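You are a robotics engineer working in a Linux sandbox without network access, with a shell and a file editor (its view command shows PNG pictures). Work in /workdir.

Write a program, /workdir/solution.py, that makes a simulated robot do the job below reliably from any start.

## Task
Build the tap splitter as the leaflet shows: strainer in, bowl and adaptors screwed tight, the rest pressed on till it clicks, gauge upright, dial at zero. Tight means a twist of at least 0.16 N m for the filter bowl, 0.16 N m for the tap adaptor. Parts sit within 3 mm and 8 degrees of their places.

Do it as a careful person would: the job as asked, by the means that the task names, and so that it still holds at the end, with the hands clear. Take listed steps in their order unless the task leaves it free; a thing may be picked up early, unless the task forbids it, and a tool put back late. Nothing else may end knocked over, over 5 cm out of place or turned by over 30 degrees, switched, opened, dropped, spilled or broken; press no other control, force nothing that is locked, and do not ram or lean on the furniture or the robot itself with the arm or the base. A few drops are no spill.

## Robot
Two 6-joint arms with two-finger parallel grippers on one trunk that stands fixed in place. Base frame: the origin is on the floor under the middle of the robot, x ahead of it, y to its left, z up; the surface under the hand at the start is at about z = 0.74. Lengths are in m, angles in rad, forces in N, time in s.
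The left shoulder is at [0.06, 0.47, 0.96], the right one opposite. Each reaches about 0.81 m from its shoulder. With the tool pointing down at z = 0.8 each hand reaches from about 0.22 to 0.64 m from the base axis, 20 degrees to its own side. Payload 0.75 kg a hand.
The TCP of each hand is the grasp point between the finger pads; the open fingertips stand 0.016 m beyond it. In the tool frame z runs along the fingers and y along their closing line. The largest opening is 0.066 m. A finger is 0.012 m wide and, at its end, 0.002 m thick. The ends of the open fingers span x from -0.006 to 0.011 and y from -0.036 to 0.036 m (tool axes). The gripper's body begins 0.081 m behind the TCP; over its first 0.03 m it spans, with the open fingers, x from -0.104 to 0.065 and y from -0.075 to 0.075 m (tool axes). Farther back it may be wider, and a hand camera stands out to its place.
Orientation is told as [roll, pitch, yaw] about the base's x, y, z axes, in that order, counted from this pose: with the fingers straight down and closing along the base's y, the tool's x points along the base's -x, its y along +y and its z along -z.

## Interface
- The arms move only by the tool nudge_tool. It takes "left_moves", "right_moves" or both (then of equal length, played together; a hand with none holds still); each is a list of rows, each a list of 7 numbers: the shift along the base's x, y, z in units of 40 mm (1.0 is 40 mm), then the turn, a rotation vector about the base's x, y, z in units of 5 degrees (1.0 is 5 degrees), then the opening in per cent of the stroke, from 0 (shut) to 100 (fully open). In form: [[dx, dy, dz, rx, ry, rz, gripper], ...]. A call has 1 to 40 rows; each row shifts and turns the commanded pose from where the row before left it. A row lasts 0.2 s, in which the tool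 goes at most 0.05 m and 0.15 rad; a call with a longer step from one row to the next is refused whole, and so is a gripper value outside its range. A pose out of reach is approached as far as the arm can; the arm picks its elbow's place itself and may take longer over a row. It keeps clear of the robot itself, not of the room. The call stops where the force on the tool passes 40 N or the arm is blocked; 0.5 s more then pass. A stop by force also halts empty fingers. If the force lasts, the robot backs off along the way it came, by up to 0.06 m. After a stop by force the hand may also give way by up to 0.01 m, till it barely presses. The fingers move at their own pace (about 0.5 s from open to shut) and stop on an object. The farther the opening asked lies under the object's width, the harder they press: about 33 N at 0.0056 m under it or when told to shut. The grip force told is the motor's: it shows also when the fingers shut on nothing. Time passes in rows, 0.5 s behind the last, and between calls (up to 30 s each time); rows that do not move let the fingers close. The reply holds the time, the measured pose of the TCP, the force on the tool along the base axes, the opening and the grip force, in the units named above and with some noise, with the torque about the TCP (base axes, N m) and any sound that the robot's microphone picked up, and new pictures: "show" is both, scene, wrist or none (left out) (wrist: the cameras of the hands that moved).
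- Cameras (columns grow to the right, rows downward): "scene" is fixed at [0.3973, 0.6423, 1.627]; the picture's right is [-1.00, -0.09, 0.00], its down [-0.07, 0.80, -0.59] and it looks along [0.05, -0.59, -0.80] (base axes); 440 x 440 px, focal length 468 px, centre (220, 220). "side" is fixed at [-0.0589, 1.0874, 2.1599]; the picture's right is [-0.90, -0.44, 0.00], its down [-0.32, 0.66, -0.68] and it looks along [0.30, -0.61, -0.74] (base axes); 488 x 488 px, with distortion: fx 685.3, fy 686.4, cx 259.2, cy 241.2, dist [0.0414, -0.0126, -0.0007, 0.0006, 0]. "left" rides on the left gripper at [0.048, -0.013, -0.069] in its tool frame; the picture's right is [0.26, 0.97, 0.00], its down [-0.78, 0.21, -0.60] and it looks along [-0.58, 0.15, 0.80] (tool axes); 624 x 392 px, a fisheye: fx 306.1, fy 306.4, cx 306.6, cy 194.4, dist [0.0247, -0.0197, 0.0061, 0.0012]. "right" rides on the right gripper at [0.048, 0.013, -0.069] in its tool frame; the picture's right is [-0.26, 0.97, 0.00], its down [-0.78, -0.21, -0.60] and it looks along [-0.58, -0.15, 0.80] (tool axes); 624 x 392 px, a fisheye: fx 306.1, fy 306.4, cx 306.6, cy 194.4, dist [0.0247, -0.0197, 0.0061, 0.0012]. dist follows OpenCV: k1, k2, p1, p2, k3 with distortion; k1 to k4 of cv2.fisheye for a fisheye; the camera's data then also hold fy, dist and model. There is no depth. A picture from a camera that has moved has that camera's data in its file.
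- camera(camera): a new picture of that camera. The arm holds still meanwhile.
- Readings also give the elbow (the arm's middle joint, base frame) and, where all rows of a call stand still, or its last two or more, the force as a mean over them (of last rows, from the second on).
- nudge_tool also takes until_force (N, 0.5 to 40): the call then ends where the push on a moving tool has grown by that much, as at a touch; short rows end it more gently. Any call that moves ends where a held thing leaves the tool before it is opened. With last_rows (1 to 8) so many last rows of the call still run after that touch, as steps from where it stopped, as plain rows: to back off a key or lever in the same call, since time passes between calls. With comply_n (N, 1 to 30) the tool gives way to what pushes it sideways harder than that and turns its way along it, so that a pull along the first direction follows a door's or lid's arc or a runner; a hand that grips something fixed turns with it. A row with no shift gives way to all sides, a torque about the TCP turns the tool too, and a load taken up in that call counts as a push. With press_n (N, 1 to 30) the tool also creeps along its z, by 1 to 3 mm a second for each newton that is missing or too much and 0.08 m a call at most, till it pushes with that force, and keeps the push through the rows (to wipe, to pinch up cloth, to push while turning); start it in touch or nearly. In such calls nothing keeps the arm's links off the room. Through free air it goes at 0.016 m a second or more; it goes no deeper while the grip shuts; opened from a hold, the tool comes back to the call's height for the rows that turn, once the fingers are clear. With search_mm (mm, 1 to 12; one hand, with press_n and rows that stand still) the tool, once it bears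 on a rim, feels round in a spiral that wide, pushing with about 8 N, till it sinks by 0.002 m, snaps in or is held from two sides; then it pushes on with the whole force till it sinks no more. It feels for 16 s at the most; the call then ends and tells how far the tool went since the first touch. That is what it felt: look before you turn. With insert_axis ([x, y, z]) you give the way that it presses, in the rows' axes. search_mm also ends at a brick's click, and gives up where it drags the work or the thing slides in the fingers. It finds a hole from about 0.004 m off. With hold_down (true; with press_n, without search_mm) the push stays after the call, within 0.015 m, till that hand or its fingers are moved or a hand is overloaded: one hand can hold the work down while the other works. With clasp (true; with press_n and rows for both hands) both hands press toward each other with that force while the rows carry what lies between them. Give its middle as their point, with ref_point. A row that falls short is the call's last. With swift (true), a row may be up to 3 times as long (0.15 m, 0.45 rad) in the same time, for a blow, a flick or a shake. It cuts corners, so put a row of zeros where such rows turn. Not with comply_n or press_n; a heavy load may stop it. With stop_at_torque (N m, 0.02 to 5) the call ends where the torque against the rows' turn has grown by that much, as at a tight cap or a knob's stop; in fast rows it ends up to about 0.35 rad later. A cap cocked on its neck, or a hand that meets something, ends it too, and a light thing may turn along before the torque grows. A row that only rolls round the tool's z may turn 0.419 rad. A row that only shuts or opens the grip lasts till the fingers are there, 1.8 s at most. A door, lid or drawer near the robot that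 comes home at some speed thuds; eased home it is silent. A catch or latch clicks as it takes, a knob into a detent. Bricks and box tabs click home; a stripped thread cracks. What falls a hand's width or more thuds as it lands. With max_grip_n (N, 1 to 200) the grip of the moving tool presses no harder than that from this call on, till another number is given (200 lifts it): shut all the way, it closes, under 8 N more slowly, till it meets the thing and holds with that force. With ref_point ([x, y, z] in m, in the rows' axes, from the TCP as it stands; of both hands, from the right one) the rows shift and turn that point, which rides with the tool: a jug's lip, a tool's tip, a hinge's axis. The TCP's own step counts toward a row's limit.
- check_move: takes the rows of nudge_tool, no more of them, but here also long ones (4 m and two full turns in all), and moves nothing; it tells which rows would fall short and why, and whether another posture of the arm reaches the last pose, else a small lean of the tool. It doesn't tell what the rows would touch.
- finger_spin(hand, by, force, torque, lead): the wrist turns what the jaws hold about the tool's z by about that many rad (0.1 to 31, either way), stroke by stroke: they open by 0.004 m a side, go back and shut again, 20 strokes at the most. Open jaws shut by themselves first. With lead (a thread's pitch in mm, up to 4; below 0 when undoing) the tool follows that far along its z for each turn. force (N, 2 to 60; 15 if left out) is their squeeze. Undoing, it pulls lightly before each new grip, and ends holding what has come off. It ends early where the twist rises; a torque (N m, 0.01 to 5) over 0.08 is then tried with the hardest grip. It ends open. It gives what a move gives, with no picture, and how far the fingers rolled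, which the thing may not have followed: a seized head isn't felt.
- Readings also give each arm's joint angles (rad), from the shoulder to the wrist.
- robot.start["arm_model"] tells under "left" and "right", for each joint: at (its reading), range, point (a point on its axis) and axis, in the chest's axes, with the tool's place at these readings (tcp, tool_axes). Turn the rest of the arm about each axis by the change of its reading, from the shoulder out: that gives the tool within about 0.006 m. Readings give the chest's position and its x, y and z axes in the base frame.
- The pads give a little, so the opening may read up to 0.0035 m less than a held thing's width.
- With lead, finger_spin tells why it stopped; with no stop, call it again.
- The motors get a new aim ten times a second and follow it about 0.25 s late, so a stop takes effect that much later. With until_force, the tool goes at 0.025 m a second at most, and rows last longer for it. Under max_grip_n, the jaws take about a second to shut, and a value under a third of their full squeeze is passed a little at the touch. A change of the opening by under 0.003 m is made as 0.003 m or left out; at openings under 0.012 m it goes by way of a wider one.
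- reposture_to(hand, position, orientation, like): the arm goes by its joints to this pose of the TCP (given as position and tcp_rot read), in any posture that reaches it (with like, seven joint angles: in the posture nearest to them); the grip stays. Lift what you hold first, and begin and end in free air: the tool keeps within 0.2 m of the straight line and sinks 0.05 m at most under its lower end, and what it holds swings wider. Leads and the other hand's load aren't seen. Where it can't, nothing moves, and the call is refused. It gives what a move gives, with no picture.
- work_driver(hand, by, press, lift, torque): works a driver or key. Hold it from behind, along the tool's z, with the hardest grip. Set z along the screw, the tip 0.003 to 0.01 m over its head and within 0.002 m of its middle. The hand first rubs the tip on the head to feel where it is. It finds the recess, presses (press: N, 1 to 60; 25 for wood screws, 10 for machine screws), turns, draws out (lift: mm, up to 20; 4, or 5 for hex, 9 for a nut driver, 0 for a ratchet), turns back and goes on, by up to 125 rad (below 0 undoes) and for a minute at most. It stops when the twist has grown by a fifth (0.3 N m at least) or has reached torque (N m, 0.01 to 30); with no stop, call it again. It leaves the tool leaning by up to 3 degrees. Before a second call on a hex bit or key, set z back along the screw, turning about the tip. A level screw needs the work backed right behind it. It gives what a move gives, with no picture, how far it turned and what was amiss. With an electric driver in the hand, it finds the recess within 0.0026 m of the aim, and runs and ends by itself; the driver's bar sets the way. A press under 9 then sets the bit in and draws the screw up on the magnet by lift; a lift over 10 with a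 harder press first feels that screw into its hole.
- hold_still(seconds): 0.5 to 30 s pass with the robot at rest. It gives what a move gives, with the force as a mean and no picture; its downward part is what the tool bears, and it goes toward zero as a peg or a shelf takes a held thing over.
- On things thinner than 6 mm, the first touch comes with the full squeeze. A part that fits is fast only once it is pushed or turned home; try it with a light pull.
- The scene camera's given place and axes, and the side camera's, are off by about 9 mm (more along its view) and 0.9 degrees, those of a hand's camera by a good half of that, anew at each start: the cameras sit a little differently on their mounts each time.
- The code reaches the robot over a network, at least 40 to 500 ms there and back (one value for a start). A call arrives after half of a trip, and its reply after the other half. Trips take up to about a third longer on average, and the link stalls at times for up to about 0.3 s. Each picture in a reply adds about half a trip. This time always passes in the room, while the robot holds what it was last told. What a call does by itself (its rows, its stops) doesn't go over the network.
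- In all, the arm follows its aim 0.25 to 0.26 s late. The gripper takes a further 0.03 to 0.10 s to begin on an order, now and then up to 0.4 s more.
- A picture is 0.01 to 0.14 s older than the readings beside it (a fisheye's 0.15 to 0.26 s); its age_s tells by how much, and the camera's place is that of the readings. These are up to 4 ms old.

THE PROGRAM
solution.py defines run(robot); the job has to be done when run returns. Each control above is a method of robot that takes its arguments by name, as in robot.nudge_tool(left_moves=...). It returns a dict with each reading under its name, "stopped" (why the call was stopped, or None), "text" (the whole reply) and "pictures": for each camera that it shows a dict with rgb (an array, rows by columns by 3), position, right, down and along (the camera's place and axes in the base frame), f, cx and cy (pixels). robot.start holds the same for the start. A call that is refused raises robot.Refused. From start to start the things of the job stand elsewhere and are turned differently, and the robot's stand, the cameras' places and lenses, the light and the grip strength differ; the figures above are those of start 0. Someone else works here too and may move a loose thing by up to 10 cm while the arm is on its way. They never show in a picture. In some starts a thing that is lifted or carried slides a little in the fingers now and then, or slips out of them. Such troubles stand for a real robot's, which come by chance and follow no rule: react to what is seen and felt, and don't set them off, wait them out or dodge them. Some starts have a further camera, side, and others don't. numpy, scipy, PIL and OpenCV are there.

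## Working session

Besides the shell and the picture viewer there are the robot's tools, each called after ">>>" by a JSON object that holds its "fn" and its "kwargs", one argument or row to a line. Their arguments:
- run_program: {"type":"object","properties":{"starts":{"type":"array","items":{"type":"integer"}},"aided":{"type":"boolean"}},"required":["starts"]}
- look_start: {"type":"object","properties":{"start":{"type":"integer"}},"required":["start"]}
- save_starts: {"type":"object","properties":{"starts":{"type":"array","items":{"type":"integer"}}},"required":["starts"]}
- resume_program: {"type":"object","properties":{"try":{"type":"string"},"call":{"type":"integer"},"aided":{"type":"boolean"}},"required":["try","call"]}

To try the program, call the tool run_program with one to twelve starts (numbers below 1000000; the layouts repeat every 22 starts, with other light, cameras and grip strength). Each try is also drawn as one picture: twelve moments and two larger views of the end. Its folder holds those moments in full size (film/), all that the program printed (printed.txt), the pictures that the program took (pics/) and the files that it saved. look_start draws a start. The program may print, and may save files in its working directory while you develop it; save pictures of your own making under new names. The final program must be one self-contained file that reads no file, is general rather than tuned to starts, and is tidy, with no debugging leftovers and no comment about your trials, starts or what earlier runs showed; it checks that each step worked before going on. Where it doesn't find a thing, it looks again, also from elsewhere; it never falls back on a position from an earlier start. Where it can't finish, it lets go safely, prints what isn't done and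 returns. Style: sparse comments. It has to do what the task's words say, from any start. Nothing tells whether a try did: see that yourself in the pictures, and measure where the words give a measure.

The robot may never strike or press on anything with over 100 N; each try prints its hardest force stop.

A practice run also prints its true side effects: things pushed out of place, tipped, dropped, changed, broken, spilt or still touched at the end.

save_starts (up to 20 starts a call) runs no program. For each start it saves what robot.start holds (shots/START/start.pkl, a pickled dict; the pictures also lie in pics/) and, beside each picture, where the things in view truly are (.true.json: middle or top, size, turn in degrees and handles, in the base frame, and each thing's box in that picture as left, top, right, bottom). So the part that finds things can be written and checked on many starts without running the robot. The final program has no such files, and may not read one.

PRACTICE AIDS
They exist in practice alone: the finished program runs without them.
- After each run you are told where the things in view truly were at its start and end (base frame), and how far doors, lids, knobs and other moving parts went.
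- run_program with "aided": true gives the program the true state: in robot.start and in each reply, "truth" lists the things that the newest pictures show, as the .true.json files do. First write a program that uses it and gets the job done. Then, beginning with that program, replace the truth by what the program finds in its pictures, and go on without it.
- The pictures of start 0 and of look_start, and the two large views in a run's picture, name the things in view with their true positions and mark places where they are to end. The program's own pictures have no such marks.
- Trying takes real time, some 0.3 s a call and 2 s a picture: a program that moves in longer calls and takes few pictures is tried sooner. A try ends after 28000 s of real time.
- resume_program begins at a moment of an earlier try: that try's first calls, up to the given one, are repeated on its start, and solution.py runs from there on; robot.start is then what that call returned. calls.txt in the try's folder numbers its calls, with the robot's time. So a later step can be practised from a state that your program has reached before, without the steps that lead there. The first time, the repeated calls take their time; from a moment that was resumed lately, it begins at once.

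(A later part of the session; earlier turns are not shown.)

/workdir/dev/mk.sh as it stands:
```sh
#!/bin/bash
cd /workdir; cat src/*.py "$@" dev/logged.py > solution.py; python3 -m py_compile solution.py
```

```bash
cd /workdir; cat src/i_work.py
```

```text
# ---------------------------------------------------------------- handling

Step = collections.namedtuple('Step', 'kind seat rim')
# Kind, place on the board, and the heights (mm) of its foot when home and when it stands on the rim.
STEPS = [Step(kind, pose(np.r_[place, low] * MM), (high - low) * MM) for kind, place, low, high in (
    [('strainer', FILTER, 50, 63), ('bowl', FILTER, 52, 63)] + [('adaptor', o, 50.5, 63.4) for o in OUTLETS]
    + [('handle', v, 49.5, 59) for v in VALVES] + [('gauge', POST, 56.5, 68.5), ('dial', TIMER, 54.8, 65.9)]
    + [(kind, o, 68.5, 90.5) for kind, o in zip(('connector', 'sprinkler', 'nozzle'), OUTLETS)])]
FIRM, SLID = [6e-4, 1e-3, 5e-4, 0.006, 0.006, 0.03], [0.005, 1e-3, 0.005, 0.04, 0.2, 0.1]
SEEN = 0.2


class Handler(Bench):
    """Finds, picks up and sets down parts. One arm works at a time; hold is the held part's pose in its tool's axes."""

    def __init__(self, robot):
        super().__init__(robot)
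        self.leaflet, self.parts, self.arm, self.held, self.hold = None, [], None, None, None
        self.random = np.random.default_rng(0)

    def scene(self, *left_out):
        return ([(BOARD, self.board), (LEAFLET, self.leaflet)]
                + [(p.shape, p.pose) for p in self.parts if p not in left_out and p is not self.held])

    def loose(self, kind):
        return [p for p in self.parts if p.kind == kind and not p.mounted]

    def take_stock(self):
        pictures = self.survey()
        views, scene = [pictures[i] for i in (0, 4, 7, 11)], [GROUND, (BOARD, self.board)]
        backdrops = [p.backdrop(scene) for p in views]
        poses = [pose((0.68, self.board[1, 3], TABLE), rot(Z * a * DEG)) for a in range(-120, -59, 10)]
        at = scan(LEAFLET, poses, views, backdrops, 0.15, 21, 50)[0]
        at = scan(LEAFLET, [moved(at, np.r_[0, 0, 0, Z * a * DEG]) for a in range(-6, 7, 3)], views, backdrops, 0.02, 9, 60)[0]
        self.leaflet = fit(LEAFLET, at, views, scene, [0.03, 0.03, 1e-4, 1e-4, 1e-4, 0.1], (12, 6, 3))[0]
        self.update(pictures)

    def update(self, pictures):
        """Finds all loose parts anew; one that these pictures miss keeps its last place."""
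        before = [p for p in self.parts if not p.mounted]
        self.parts = [p for p in self.parts if p.mounted]
        wanted = list((collections.Counter(COUNTS) - collections.Counter(p.kind for p in self.parts)).elements())
        self.parts += search(wanted, pictures, [GROUND] + self.scene())
        for part in before:
            if len(self.loose(part.kind)) < wanted.count(part.kind) and all(norm(p.middle - part.middle) > 0.03 for p in self.parts):
                self.parts.append(part)
        say('stock', [(p.kind, p.middle.round(3).tolist(), round(float(p.score), 2)) for p in self.parts if not p.mounted])  # dbg

    def look_round(self):
        """Surveys the table again, from places that differ each time."""
        pictures = []
        for arm in sorted(self.arms, key=lambda a: a is not self.arm):
            self.use(arm)
            arm.grip = 100
            for view in SURVEY + [(0.33, 0.42, 0.98, 0, 0), (0.4, 0.02, 1.0, -90, 0)]:
                views = view + self.random.uniform(-1, 1, (20, 5)) * [0.04, 0.04, 0.02, 50, 15]
                q = np.array([lookout(arm, *v) for v in views])
                q = q[(leeway(q) > 0.1) & (q[:, 2] > 0.8) & (clearance(arm, q, STROKE, self.scene()) > 0.025)]
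                if len(q):
                    self.go(arm.tool(q[0]))
                    pictures.append(self.shoot(arm))
        self.update(pictures)

    def use(self, arm):
        """Makes this arm the working one, once the other is out of the way."""
        if self.arm not in (arm, None):
            self.go(self.arm.tool(mirrored(PARKED, self.arm)))
        self.arm = arm

    def check_hold(self):
        if self.held and self.arm.opening < 1.5 * MM:
            part, self.held = self.held, None
            self.parts.remove(part)
            raise Mishap('the %s left the fingers' % part.kind)

    def go(self, tool):
        arm, load = self.arm, self.held and (self.held.shape, self.hold)
        for pace in (1, 0.5, 0.3):
            arm.trim = np.zeros(6)
            way = route(arm, arm.solve(tool), self.scene(), load)
            arrived = arm.follow(way + way[-1:], pace)
            self.check_hold()
            if arrived and arm.unsure:
                arm.begin(arm.planned + arm.lead)
                arm.planned, arm.lead = way[-1], arm.planned - way[-1]
            if arrived:
                return
        raise Mishap('the way is blocked')

    def glide(self, goal, pace=0.3):
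        arm = self.arm
        for _ in range(3):
            way = straight(arm, arm.tool(arm.planned), goal)
            arrived = arm.follow(way + way[-1:], pace)
            self.check_hold()
            if arrived or goal[2, 3] < arm.tool()[2, 3]:
                break

    def clasp(self, opening, **options):
        self.arm.grip = float(np.clip(100 * opening / STROKE, 0, 100))
        for _ in range(2):
            if self.arm.follow([self.arm.planned] * 2, **options):
                break

    def let_go(self, width):
        self.held = None
        self.clasp(width + SLACK)
        self.glide(withdrawn(self.arm.tool(self.arm.planned)), 0.4)

    def relocate(self, part):
        """Looks at a lying part and fits it anew. Tells whether it lies about as it was thought to."""
        picture, scene = self.shoot(self.arm), [GROUND] + self.scene(part)
        seen = refit(part.kind, part.pose, [picture], [picture.backdrop(scene)], scene, (10, 5, 3, 2))
        say('  relocate', part.kind, f6(between(part.pose, seen.pose)), round(seen.score, 2), true(seen))  # dbg
        if seen.score < 0.45:
            others = [p for p in search([part.kind], [picture], scene) if p.score > seen.score + 0.08]
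            seen = (others + [seen])[0]
            say('   search', f6(between(part.pose, seen.pose)), round(seen.score, 2), true(seen))  # dbg
        if seen.score < SEEN:
            self.parts.remove(part)
            return False
        change, part.pose = between(part.pose, seen.pose), seen.pose
        return norm(change[:3]) < 0.008 and norm(change[3:]) < 12 * DEG

    def look_at_hold(self):
        """Finds from a new picture how the part sits in the fingers. Gives the picture."""
        part, picture, scene = self.held, self.shoot(self.arm), [GROUND] + self.scene()
        backdrops, axes = [picture.backdrop(scene)], picture.tool[:3, :3]

        def fitted(at, spread, reaches, bonus=0.0):
            at, _, met = fit(part.shape, at, [picture], scene, spread, reaches, axes)
            return judge(part.shape, at, [picture], backdrops) * met ** 0.5 + bonus, at

        at = picture.tool @ self.hold
        fits = [fitted(at, FIRM, (8, 4, 2, 2), 0.04), fitted(at, SLID, (16, 8, 4, 2, 2))]
        if max(f[0] for f in fits) < 0.4:
            shifts = np.array([(x, 0, z) for x in range(-12, 13, 3) for z in range(-12, 19, 3)]) * MM @ axes.T
            swung = [picture.tool @ pose(PAD) @ spin(1, b) @ spin(0, a) @ pose(-PAD) @ self.hold
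                     for a in np.arange(-1, 2) * 20 * DEG for b in np.arange(-4, 5) * 15 * DEG]
            fits += [fitted(at, SLID, (12, 6, 3, 2), -0.03) for at in sweep(part.shape, swung, shifts, [picture], backdrops, 30)[:4]]
        score, at = max(fits, key=lambda f: f[0])
        centre = pose(apply(inv(self.hold), PAD))  # dbg
        say('  in hand', part.kind, [(f6(between(self.hold @ centre, inv(picture.tool) @ a @ centre)).tolist(), round(float(s), 2)) for s, a in fits[:2]], round(score, 2), true(Part(part.kind, at, 0)))  # dbg
        if score < SEEN:
            raise Mishap('the %s does not show in the fingers' % part.kind)
        self.hold = inv(picture.tool) @ at
        return picture

    def pick(self, part, move):
        """Looks at the part from near by and takes it, unless it lies otherwise than planned for."""
        self.use(move.arm)
        arm = move.arm
        arm.grip = min(100, 100 * (move.width + SLACK) / STROKE)
        self.go(withdrawn(part.pose @ move.grasp))
        if not self.relocate(part):
            return False
        tool = part.pose @ move.grasp
        near = withdrawn(tool, 0.03)
        arm.settle(near, unit(tool[:3, 3] - near[:3, 3]), 1.5 * MM)
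        self.glide(tool)
        if norm(between(tool, arm.tool())[:3]) > 0.007:
            raise Mishap('the fingers met something on the way to the ' + part.kind)
        self.clasp(0, max_grip_n=16 if part.kind == 'strainer' else 200)
        self.held, self.hold = part, inv(arm.tool()) @ part.pose
        self.hold[1, 3] -= apply(self.hold @ move.grasp, PAD)[1]
        say('  grip', f6(between(tool, arm.tool())), arm.opening, round(move.width, 4), arm.reply[arm.hand + '_grip_force'])  # dbg
        self.check_hold()
        self.glide(shifted(tool, Z * APPROACH) if move.tool is not None else withdrawn(tool), 0.5)
        self.look_at_hold()
        return True

    def feasible(self, tool, width):
        q = self.arm.solve(np.array([tool, withdrawn(tool, 0.02), shifted(tool, Z * 0.035)]))
        return leeway(q).min() > 0 and clearance(self.arm, q, min(width + 0.6 * SLACK, STROKE), self.scene()).min() > 0.5 * MM

    def set_down(self, move=None):
        """Puts the held part on the table, as the move says if it still can, and lets go."""
        arm, part = self.arm, self.held
        width = move.width if move else arm.opening + 0.002
        tool = None if not move or move.tool is None else move.tool @ inv(move.grasp) @ inv(self.hold)
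        if tool is None or not self.feasible(tool, width):
            move = lay_down(arm, part, self.hold, width, self.scene())
            tool = move.tool
        self.go(shifted(tool, Z * APPROACH))
        hold = self.hold
        if move.final is False and self.slid(hold):
            raise Mishap('the %s slid in the fingers' % part.kind)
        rise = TABLE - apply(tool @ self.hold, part.shape.corners)[:, 2].min()
        tool = shifted(tool, Z * max(rise, 0.002 - clearance(arm, arm.solve(tool), min(width + SLACK, STROKE), [])[0]))
        arm.settle(shifted(tool, Z * 0.015), tolerance=2.5 * MM)
        self.glide(shifted(tool, -Z * 0.002), 0.15)
        at = arm.tool() @ self.hold
        say('  set down', f6(between(tool, arm.tool())), round(angle(at[:3, 2], move.place[:3, 2]) / DEG, 1))  # dbg
        part.pose = pose(at[:3, 3], rot(swing(at[:3, 2], move.place[:3, 2])) @ at[:3, :3])
        part.pose[2, 3] = move.place[2, 3]
        self.let_go(width)
        self.relocate(part)

    def slid(self, hold):
        try:
            self.look_at_hold()
        except Mishap:
            return False
        return norm(between(hold, self.hold)[3:]) > 8 * DEG


# ---------------------------------------------------------------- the job

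class Builder(Handler):
    def align(self, move, step):
        """Brings the held part just over its seat. Gives the tool's pose for the part being home."""
        arm, part, above = self.arm, self.held, Z * (step.rim + 0.009)
        self.go(shifted(move.tool @ inv(move.grasp) @ inv(self.hold), Z * (step.rim + 0.028)))
        for look in range(4):
            picture = self.look_at_hold()
            scene = [GROUND, (part.shape, picture.tool @ self.hold)] + self.scene()[1:]
            board, _, met = fit(BOARD, self.board, [picture], scene, [0.001] * 3 + [0.003] * 3, (6, 3, 2))
            say('  board', f6(between(self.board @ step.seat, board @ step.seat)), round(met, 2))  # dbg
            seat = pose((board @ step.seat)[:3, 3], self.board[:3, :3])
            turn = inv(seat) @ picture.tool @ self.hold
            turn, period = heading(turn[:2, 0] + turn[1::-1, 1] * [1, -1]), KEYED.get(part.kind, 1e-6)
            tool = seat @ spin(2, np.round(turn / period) * period) @ inv(self.hold)
            if not self.feasible(tool, move.width):
                raise Mishap('the %s sits too far off in the fingers' % part.kind)
            miss = between(seat, pose((picture.tool @ self.hold)[:3, 3], seat[:3, :3]))
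            if look and norm(miss[:2]) < 1.6 * MM and norm(between(tool, picture.tool)[3:]) < 2.5 * DEG:
                break
            arm.settle(shifted(tool, above))
        return tool

    def height(self, tool):
        say('   at', f6(between(tool, self.arm.tool())), state(self.arm), peek(self))  # dbg
        return self.arm.tool()[2, 3] - tool[2, 3]

    def enter(self, move, step):
        """Gets the held part past its seat's rim. Gives the tool's pose for the part being home."""
        arm = self.arm
        for _ in range(3):
            tool = self.align(move, step)
            self.glide(shifted(tool, Z * max(step.rim - 0.008, 0.002)), 0.15)
            if self.height(tool) > step.rim - 0.004:
                arm.seek(6 if step.kind == 'strainer' else 9)
                self.check_hold()
            if self.height(tool) < step.rim - 0.0018:
                return tool
            self.glide(shifted(tool, Z * (step.rim + 0.02)))
        raise Mishap('the %s does not find its seat' % step.kind)

    def press(self, tool, step):
        """Pushes the held part home. Tells whether it clicked, or for the strainer whether it is down."""
        arm = self.arm
        for force in (6, 8, 8, 9) if step.kind == 'strainer' else (10, 14, 20, 26, 31, 35, 38, 45):
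            if arm.clicked or step.kind == 'strainer' and self.height(tool) < 0.0015:
                break
            arm.push(force)
            self.height(tool)  # dbg
        return arm.clicked or step.kind == 'strainer'

    def stroke_plan(self, part):
        """The grasp and the angles of the longest clockwise stroke that the arm can make with the part on its seat."""
        height, width = GRIPS[part.kind][0]
        turns, best = -np.arange(0, 720, 7.5) * DEG, (0, None, None)
        for lean in np.arange(-45, 46, 5) * DEG:
            grasp = pose(Z * height * MM) @ spin(1, lean) @ pose(r=DOWN) @ pose(-PAD)
            q = self.arm.solve(part.pose @ spin(2, turns) @ grasp)
            good = (leeway(q) > 0.04) & (q[:, 2] > 0.75) & np.r_[True, abs(np.diff(q[:, 5])) < 1]
            if good.any():
                good[good] = clearance(self.arm, q[good], min(width * MM + SLACK, STROKE), self.scene(part)) > 0.004
            for run in ndimage.find_objects(ndimage.label(good)[0]):
                best = max(best, ((len(turns[run]) - 1) * (1 - abs(lean)), grasp, turns[run]), key=lambda b: b[0])
        if not best[0]:
            raise Mishap('there is no room to turn the ' + part.kind)
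        return best[1:]

    def twist(self, part, grasp, turns, pace):
        """Turns the held part about its axis, following its thread. Gives how many steps it went and whether it is tight."""
        arm, pitch, done = self.arm, SCREWED[part.kind] / (2 * np.pi), 0
        way = np.array([arm.solve(part.pose @ pose(Z * pitch * (a - turns[0])) @ spin(2, a) @ grasp) for a in turns])
        for _ in range(5):
            arrived = arm.follow(way[min(done + 1, len(way) - 1):], pace, -Z * 3, stop_at_torque=0.4)
            before, done = done, np.argmin(norm(way - arm.joints, axis=1))
            say('   twist', round((turns[0] - turns[done]) / DEG), f6(between(arm.tool(way[done]), arm.tool())), state(arm), arm.reply['stopped'])  # dbg
            tight = 'torque' in str(arm.reply['stopped']) and done - before < 2 and pace < 0.3
            if tight or arrived:
                break
            pace = 0.2
        part.pose = part.pose @ pose(Z * pitch * (turns[done] - turns[0]))
        return done, tight

    def screw(self, part, step, total=0.0):
        """Tightens a part that has taken its thread, stroke by stroke."""
        arm, width = self.arm, GRIPS[part.kind][0][1] * MM
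        grasp, turns = self.stroke_plan(part)
        say('  strokes', round(angle(grasp[:3, 2], -Z) / DEG), round(np.ptp(turns) / DEG))  # dbg
        start = part.pose @ spin(2, turns[0]) @ grasp
        arm.grip = min(100, 100 * (width + SLACK) / STROKE)
        self.go(withdrawn(start))
        way = straight(arm, withdrawn(start), start)
        while total < 4.5 * 2 * np.pi:
            arm.settle(part.pose @ spin(2, turns[0]) @ grasp, route=way, tolerance=2 * MM)
            self.clasp(0, max_grip_n=200)
            if abs(arm.opening - width) > 0.006:
                break
            done, tight = self.twist(part, grasp, turns, 1.0 if total + np.ptp(turns) < 2.7 * 2 * np.pi else 0.45)
            total += turns[0] - turns[done]
            part.pose[2, 3] = max(part.pose[2, 3], (self.board @ step.seat)[2, 3])
            if tight:
                say('  total', round(total / DEG))  # dbg
                arm.push(0)
                self.let_go(width)
                return True
            self.clasp(width + SLACK)
            way = [arm.solve(part.pose @ spin(2, a) @ grasp) for a in turns[done::-1]]
        self.let_go(width)
        return False

    def start_thread(self, tool):
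        """Turns the held part on as far as the present grasp allows. Gives the angle that it went."""
        arm, part, turns = self.arm, self.held, -np.arange(0, 200, 7.5) * DEG
        arm.push(8)
        part.pose = tool @ self.hold
        part.pose[2, 3] += self.height(tool)
        q = arm.solve(part.pose @ spin(2, turns) @ inv(self.hold))
        good = (leeway(q) > 0) & (clearance(arm, q, arm.opening + SLACK, self.scene()) > 0.001) & np.r_[True, abs(np.diff(q[:, 5])) < 1]
        return -turns[self.twist(part, inv(self.hold), turns[:max(2, np.cumprod(good).sum())], 0.7)[0]]

    def inspect(self, part, step):
        """Looks at a part on its seat. Gives how far it is off its home, or None if it is not there."""
        picture, scene = self.shoot(self.arm), [GROUND] + self.scene(part)
        seen = refit(part.kind, part.pose, [picture], [picture.backdrop(scene)], scene, (12, 6, 3, 2))
        board = fit(BOARD, self.board, [picture], [GROUND, (part.shape, seen.pose)] + scene[2:], [0.001] * 3 + [0.003] * 3, (6, 3, 2))[0]
        off = between(step.seat, inv(board) @ seen.pose)
        off[5] = wrap(off[5], KEYED.get(part.kind, 1e-6))
        say('  inspect', part.kind, f6(off), round(seen.score, 2), true(seen))  # dbg
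        return off if seen.score > SEEN and norm(off[:2]) < 0.008 else None

    def install(self, move, step):
        """Mounts the held part and checks it. Tells whether the step is done."""
        arm, part = self.arm, self.held
        arm.clicked = False
        tool = self.enter(move, step)
        if part.kind in SCREWED:
            total = self.start_thread(tool)
            self.let_go(move.width)
            part.mounted = True
            fast = self.screw(part, step, total)
        else:
            fast = self.press(tool, step)
            part.pose = shifted(tool @ self.hold, Z * (0 if fast else self.height(tool)))
            arm.push(0)
            self.let_go(move.width)
        off = self.inspect(part, step)
        part.mounted = fast and off is not None
        if off is None:
            self.parts.remove(part)
        return part.mounted

    def next_move(self, step):
        """The loose part that is best brought to this step's seat, and its first move."""
        parts = self.loose(step.kind)
        plans = [(*plan(self.arms, part, self.board @ step.seat, self.scene(part)), part) for part in parts]
        if not any(moves for _, moves, _ in plans):
            plans = [(*snatch(self.arms, part, self.scene(part)), part) for part in parts]
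        cost, moves, part = min(plans, key=lambda p: p[0], default=(0, [], None))
        say(step.kind, round(cost, 1), [(m.arm.hand, round(angle(m.tool[:3, 2], -Z) / DEG) if m.tool is not None else None, round(apply(m.grasp, PAD)[2] * 1e3)) for m in moves])  # dbg
        return part, moves[0] if moves else None

    def recover(self):
        """Frees the working hand: puts down what it holds, and draws back."""
        for _ in range(3):
            try:
                if self.arm and self.held:
                    self.glide(shifted(self.arm.tool(), Z * 0.03))
                    self.set_down()
                elif self.arm:
                    self.let_go(max(self.arm.opening - 0.6 * SLACK, 0.01))
                return
            except Mishap as mishap:
                print('Trouble:', mishap)

    def fetch_ahead(self):
        """Brings out the parts that could not be taken when their turn comes, while the board is still bare."""
        fitted, awkward = [], []
        for step in STEPS:
            seat = self.board @ step.seat
            for part in [p for p in self.loose(step.kind) if p not in [f[0] for f in fitted]][:1]:
                scene = self.scene(part, *(f[0] for f in fitted)) + [(f[0].shape, f[1]) for f in fitted]
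                if not plan(self.arms, part, seat, scene)[1]:
                    awkward.append((part, seat))
                fitted.append((part, seat))
        for part, seat in awkward:
            for _ in range(3):
                moves = part in self.parts and (plan(self.arms, part, seat, self.scene(part))[1]
                                                or snatch(self.arms, part, self.scene(part))[1])
                say('fetch', part.kind, part.middle, bool(moves))  # dbg
                try:
                    if not moves or self.pick(part, moves[0]) and not self.set_down():
                        break
                except Mishap as mishap:
                    print('Trouble:', mishap)
                    self.recover()

    def mount(self, step):
        """Tells whether the step could be done."""
        for _ in range(16):
            try:
                part, move = self.next_move(step)
                if not move:
                    self.look_round()
                elif self.pick(part, move):
                    if not move.final:
                        self.set_down(move)
                    elif self.install(move, step):
                        return True
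            except Mishap as mishap:
                print('Trouble:', mishap)
                self.recover()
        return False


def run(robot):
    builder, left = Builder(robot), list(STEPS)
    builder.take_stock()
    checkpoint(builder)  # dbg
    builder.fetch_ahead()
    while left and builder.mount(left[0]):
        left.pop(0)
        checkpoint(builder)  # dbg
    builder.use(None)
    print('Not done: ' + ', '.join(step.kind for step in left) if left else 'The tap splitter is built.')
```

```bash
cd /workdir; dev/mk.sh; wc -l solution.py; ls runs | tail -5
```

```text
1613 solution.py
026_start0
026_start10
026_start19
026_start5
027_start0
```

>>> {"fn": "run_program", "kwargs": {
  "starts": [0,3],
  "aided": true
}}

```text
start 0: the program ran to its end; ended at 1519 s after 670 calls; force stops 2, the hardest at 40 N; side effects: none; picture: runs/028_start0/film.png
truly, at the start (base frame, m): mesh strainer middle [0.278, 0.171, 0.765], turned -138.0 degrees; filter bowl middle [0.509, 0.266, 0.762], turned 129.0 degrees; tap adaptor middle [0.399, -0.141, 0.754], turned 8.0 degrees; tap adaptor middle [0.619, -0.219, 0.754], turned -152.0 degrees; tap adaptor middle [0.412, -0.459, 0.754], turned -61.0 degrees; valve handle middle [0.65, 0.376, 0.75], turned -132.0 degrees; valve handle middle [0.407, 0.236, 0.75], turned -118.0 degrees; valve handle middle [0.469, 0.337, 0.75], turned -176.0 degrees; timer dial middle [0.586, 0.262, 0.749], turned -3.0 degrees; pressure gauge middle [0.583, 0.342, 0.755], turned -9.0 degrees; hose connector middle [0.544, -0.466, 0.754], turned 16.0 degrees; sprinkler head middle [0.6, -0.343, 0.764], turned -8.0 degrees; spray nozzle middle [0.388, -0.311, 0.754], turned 97.0 degrees
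truly, at the end (base frame, m): mesh strainer middle [0.555, 0.168, 0.815], turned 104.0 degrees; filter bowl middle [0.555, 0.168, 0.82], turned -174.0 degrees; tap adaptor middle [0.32, -0.16, 0.754], turned -136.0 degrees; tap adaptor middle [0.45, -0.06, 0.81], turned 110.0 degrees; tap adaptor middle [0.45, 0.01, 0.81], turned -123.0 degrees; valve handle middle [0.65, 0.376, 0.75], turned -132.0 degrees; valve handle middle [0.407, 0.236, 0.75], turned -118.0 degrees; valve handle middle [0.469, 0.337, 0.75], turned -176.0 degrees; timer dial middle [0.586, 0.262, 0.749], turned -3.0 degrees; pressure gauge middle [0.583, 0.342, 0.755], turned -9.0 degrees; hose connector middle [0.544, -0.466, 0.754], turned 16.0 degrees; sprinkler head middle [0.6, -0.343, 0.764], turned -8.0 degrees; spray nozzle middle [0.388, -0.311, 0.754], turned 97.0 degrees
Trouble: the way is blocked
Trouble: the way is blocked
Trouble: the way is blocked
Trouble: the arm did not get to its place
Trouble: the way is blocked
Trouble: the way is blocked
Trouble: the way is blocked
Trouble: the way is blocked
Trouble: the way is blocked
Trouble: the way is blocked
Trouble: the way is blocked
Trouble: the way is blocked
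Trouble: the way is blocked
Trouble: the way is blocked
Not done: adaptor, handle, handle, handle, gauge, dial, connector, sprinkler, nozzle

start 3: the program crashed; ended at 978 s after 360 calls; force stops 0; side effects: ts adaptor2 is still touched; picture: runs/028_start3/film.png
truly, at the start (base frame, m): mesh strainer middle [0.351, 0.297, 0.765], turned 65.0 degrees; filter bowl middle [0.48, 0.441, 0.762], turned -141.0 degrees; tap adaptor middle [0.346, -0.222, 0.754], turned -112.0 degrees; tap adaptor middle [0.408, -0.291, 0.754], turned -150.0 degrees; tap adaptor middle [0.533, -0.446, 0.754], turned 8.0 degrees; valve handle middle [0.657, 0.394, 0.75], turned 10.0 degrees; valve handle middle [0.786, 0.481, 0.75], turned -4.0 degrees; valve handle middle [0.711, 0.354, 0.75], turned -178.0 degrees; timer dial middle [0.493, 0.33, 0.749], turned -82.0 degrees; pressure gauge middle [0.562, 0.45, 0.755], turned 68.0 degrees; hose connector middle [0.531, -0.208, 0.754], turned 35.0 degrees; sprinkler head middle [0.626, -0.255, 0.764], turned -69.0 degrees; spray nozzle middle [0.55, -0.372, 0.753], turned -64.0 degrees; leaflet middle [0.725, 0.066, 0.873], turned -96.0 degrees
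truly, at the end (base frame, m): mesh strainer middle [0.555, 0.218, 0.815], turned -140.0 degrees; filter bowl middle [0.555, 0.218, 0.82], turned 152.0 degrees; tap adaptor middle [0.45, 0.06, 0.81], turned -114.0 degrees; tap adaptor middle [0.45, -0.01, 0.81], turned -3.0 degrees; tap adaptor middle [0.334, -0.163, 0.812], turned 157.0 degrees; valve handle middle [0.657, 0.394, 0.75], turned 10.0 degrees; valve handle middle [0.518, 0.534, 0.75], turned -39.0 degrees; valve handle middle [0.711, 0.354, 0.75], turned -178.0 degrees; timer dial middle [0.493, 0.33, 0.749], turned -82.0 degrees; pressure gauge middle [0.562, 0.45, 0.755], turned 68.0 degrees; hose connector middle [0.531, -0.208, 0.754], turned 35.0 degrees; sprinkler head middle [0.626, -0.255, 0.764], turned -69.0 degrees; spray nozzle middle [0.55, -0.372, 0.753], turned -64.0 degrees
Trouble: the way is blocked
Trouble: the way is blocked
Traceback (most recent call last):
  File "solution.py", line 1610, in run
    _main(LOG)
    ~~~~~^^^^^
  File "solution.py", line 1543, in run
    while left and builder.mount(left[0]):
                   ~~~~~~~~~~~~~^^^^^^^^^
  File "solution.py", line 1529, in mount
    self.set_down(move)
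    ~~~~~~~~~~~~~^^^^^^
  File "solution.py", line 1301, in set_down
    self.go(shifted(tool, Z * APPROACH))
    ~~~~~~~^^^^^^^^^^^^^^^^^^^^^^^^^^^^^
  File "solution.py", line 1201, in go
    arm.begin(arm.planned + arm.lead)
    ~~~~~~~~~^^^^^^^^^^^^^^^^^^^^^^^^
  File "solution.py", line 441, in begin
    self.take(self.robot.reposture_to(hand=self.hand, position=list(aim[:3, 3]), like=self.reply[self.hand + '_joint angles'],
              ~~~~~~~~~~~~~~~~~~~~~~~^^^^^^^^^^^^^^^^^^^^^^^^^^^^^^^^^^^^^^^^^^^^^^^^^^^^^^^^^^^^^^^^^^^^^^^^^^^^^^^^^^^^^^^^^
  File "solution.py", line 1558, in call
    r = getattr(self.robot, name)(**kw)
Refused: it found no way there; nothing moved
```

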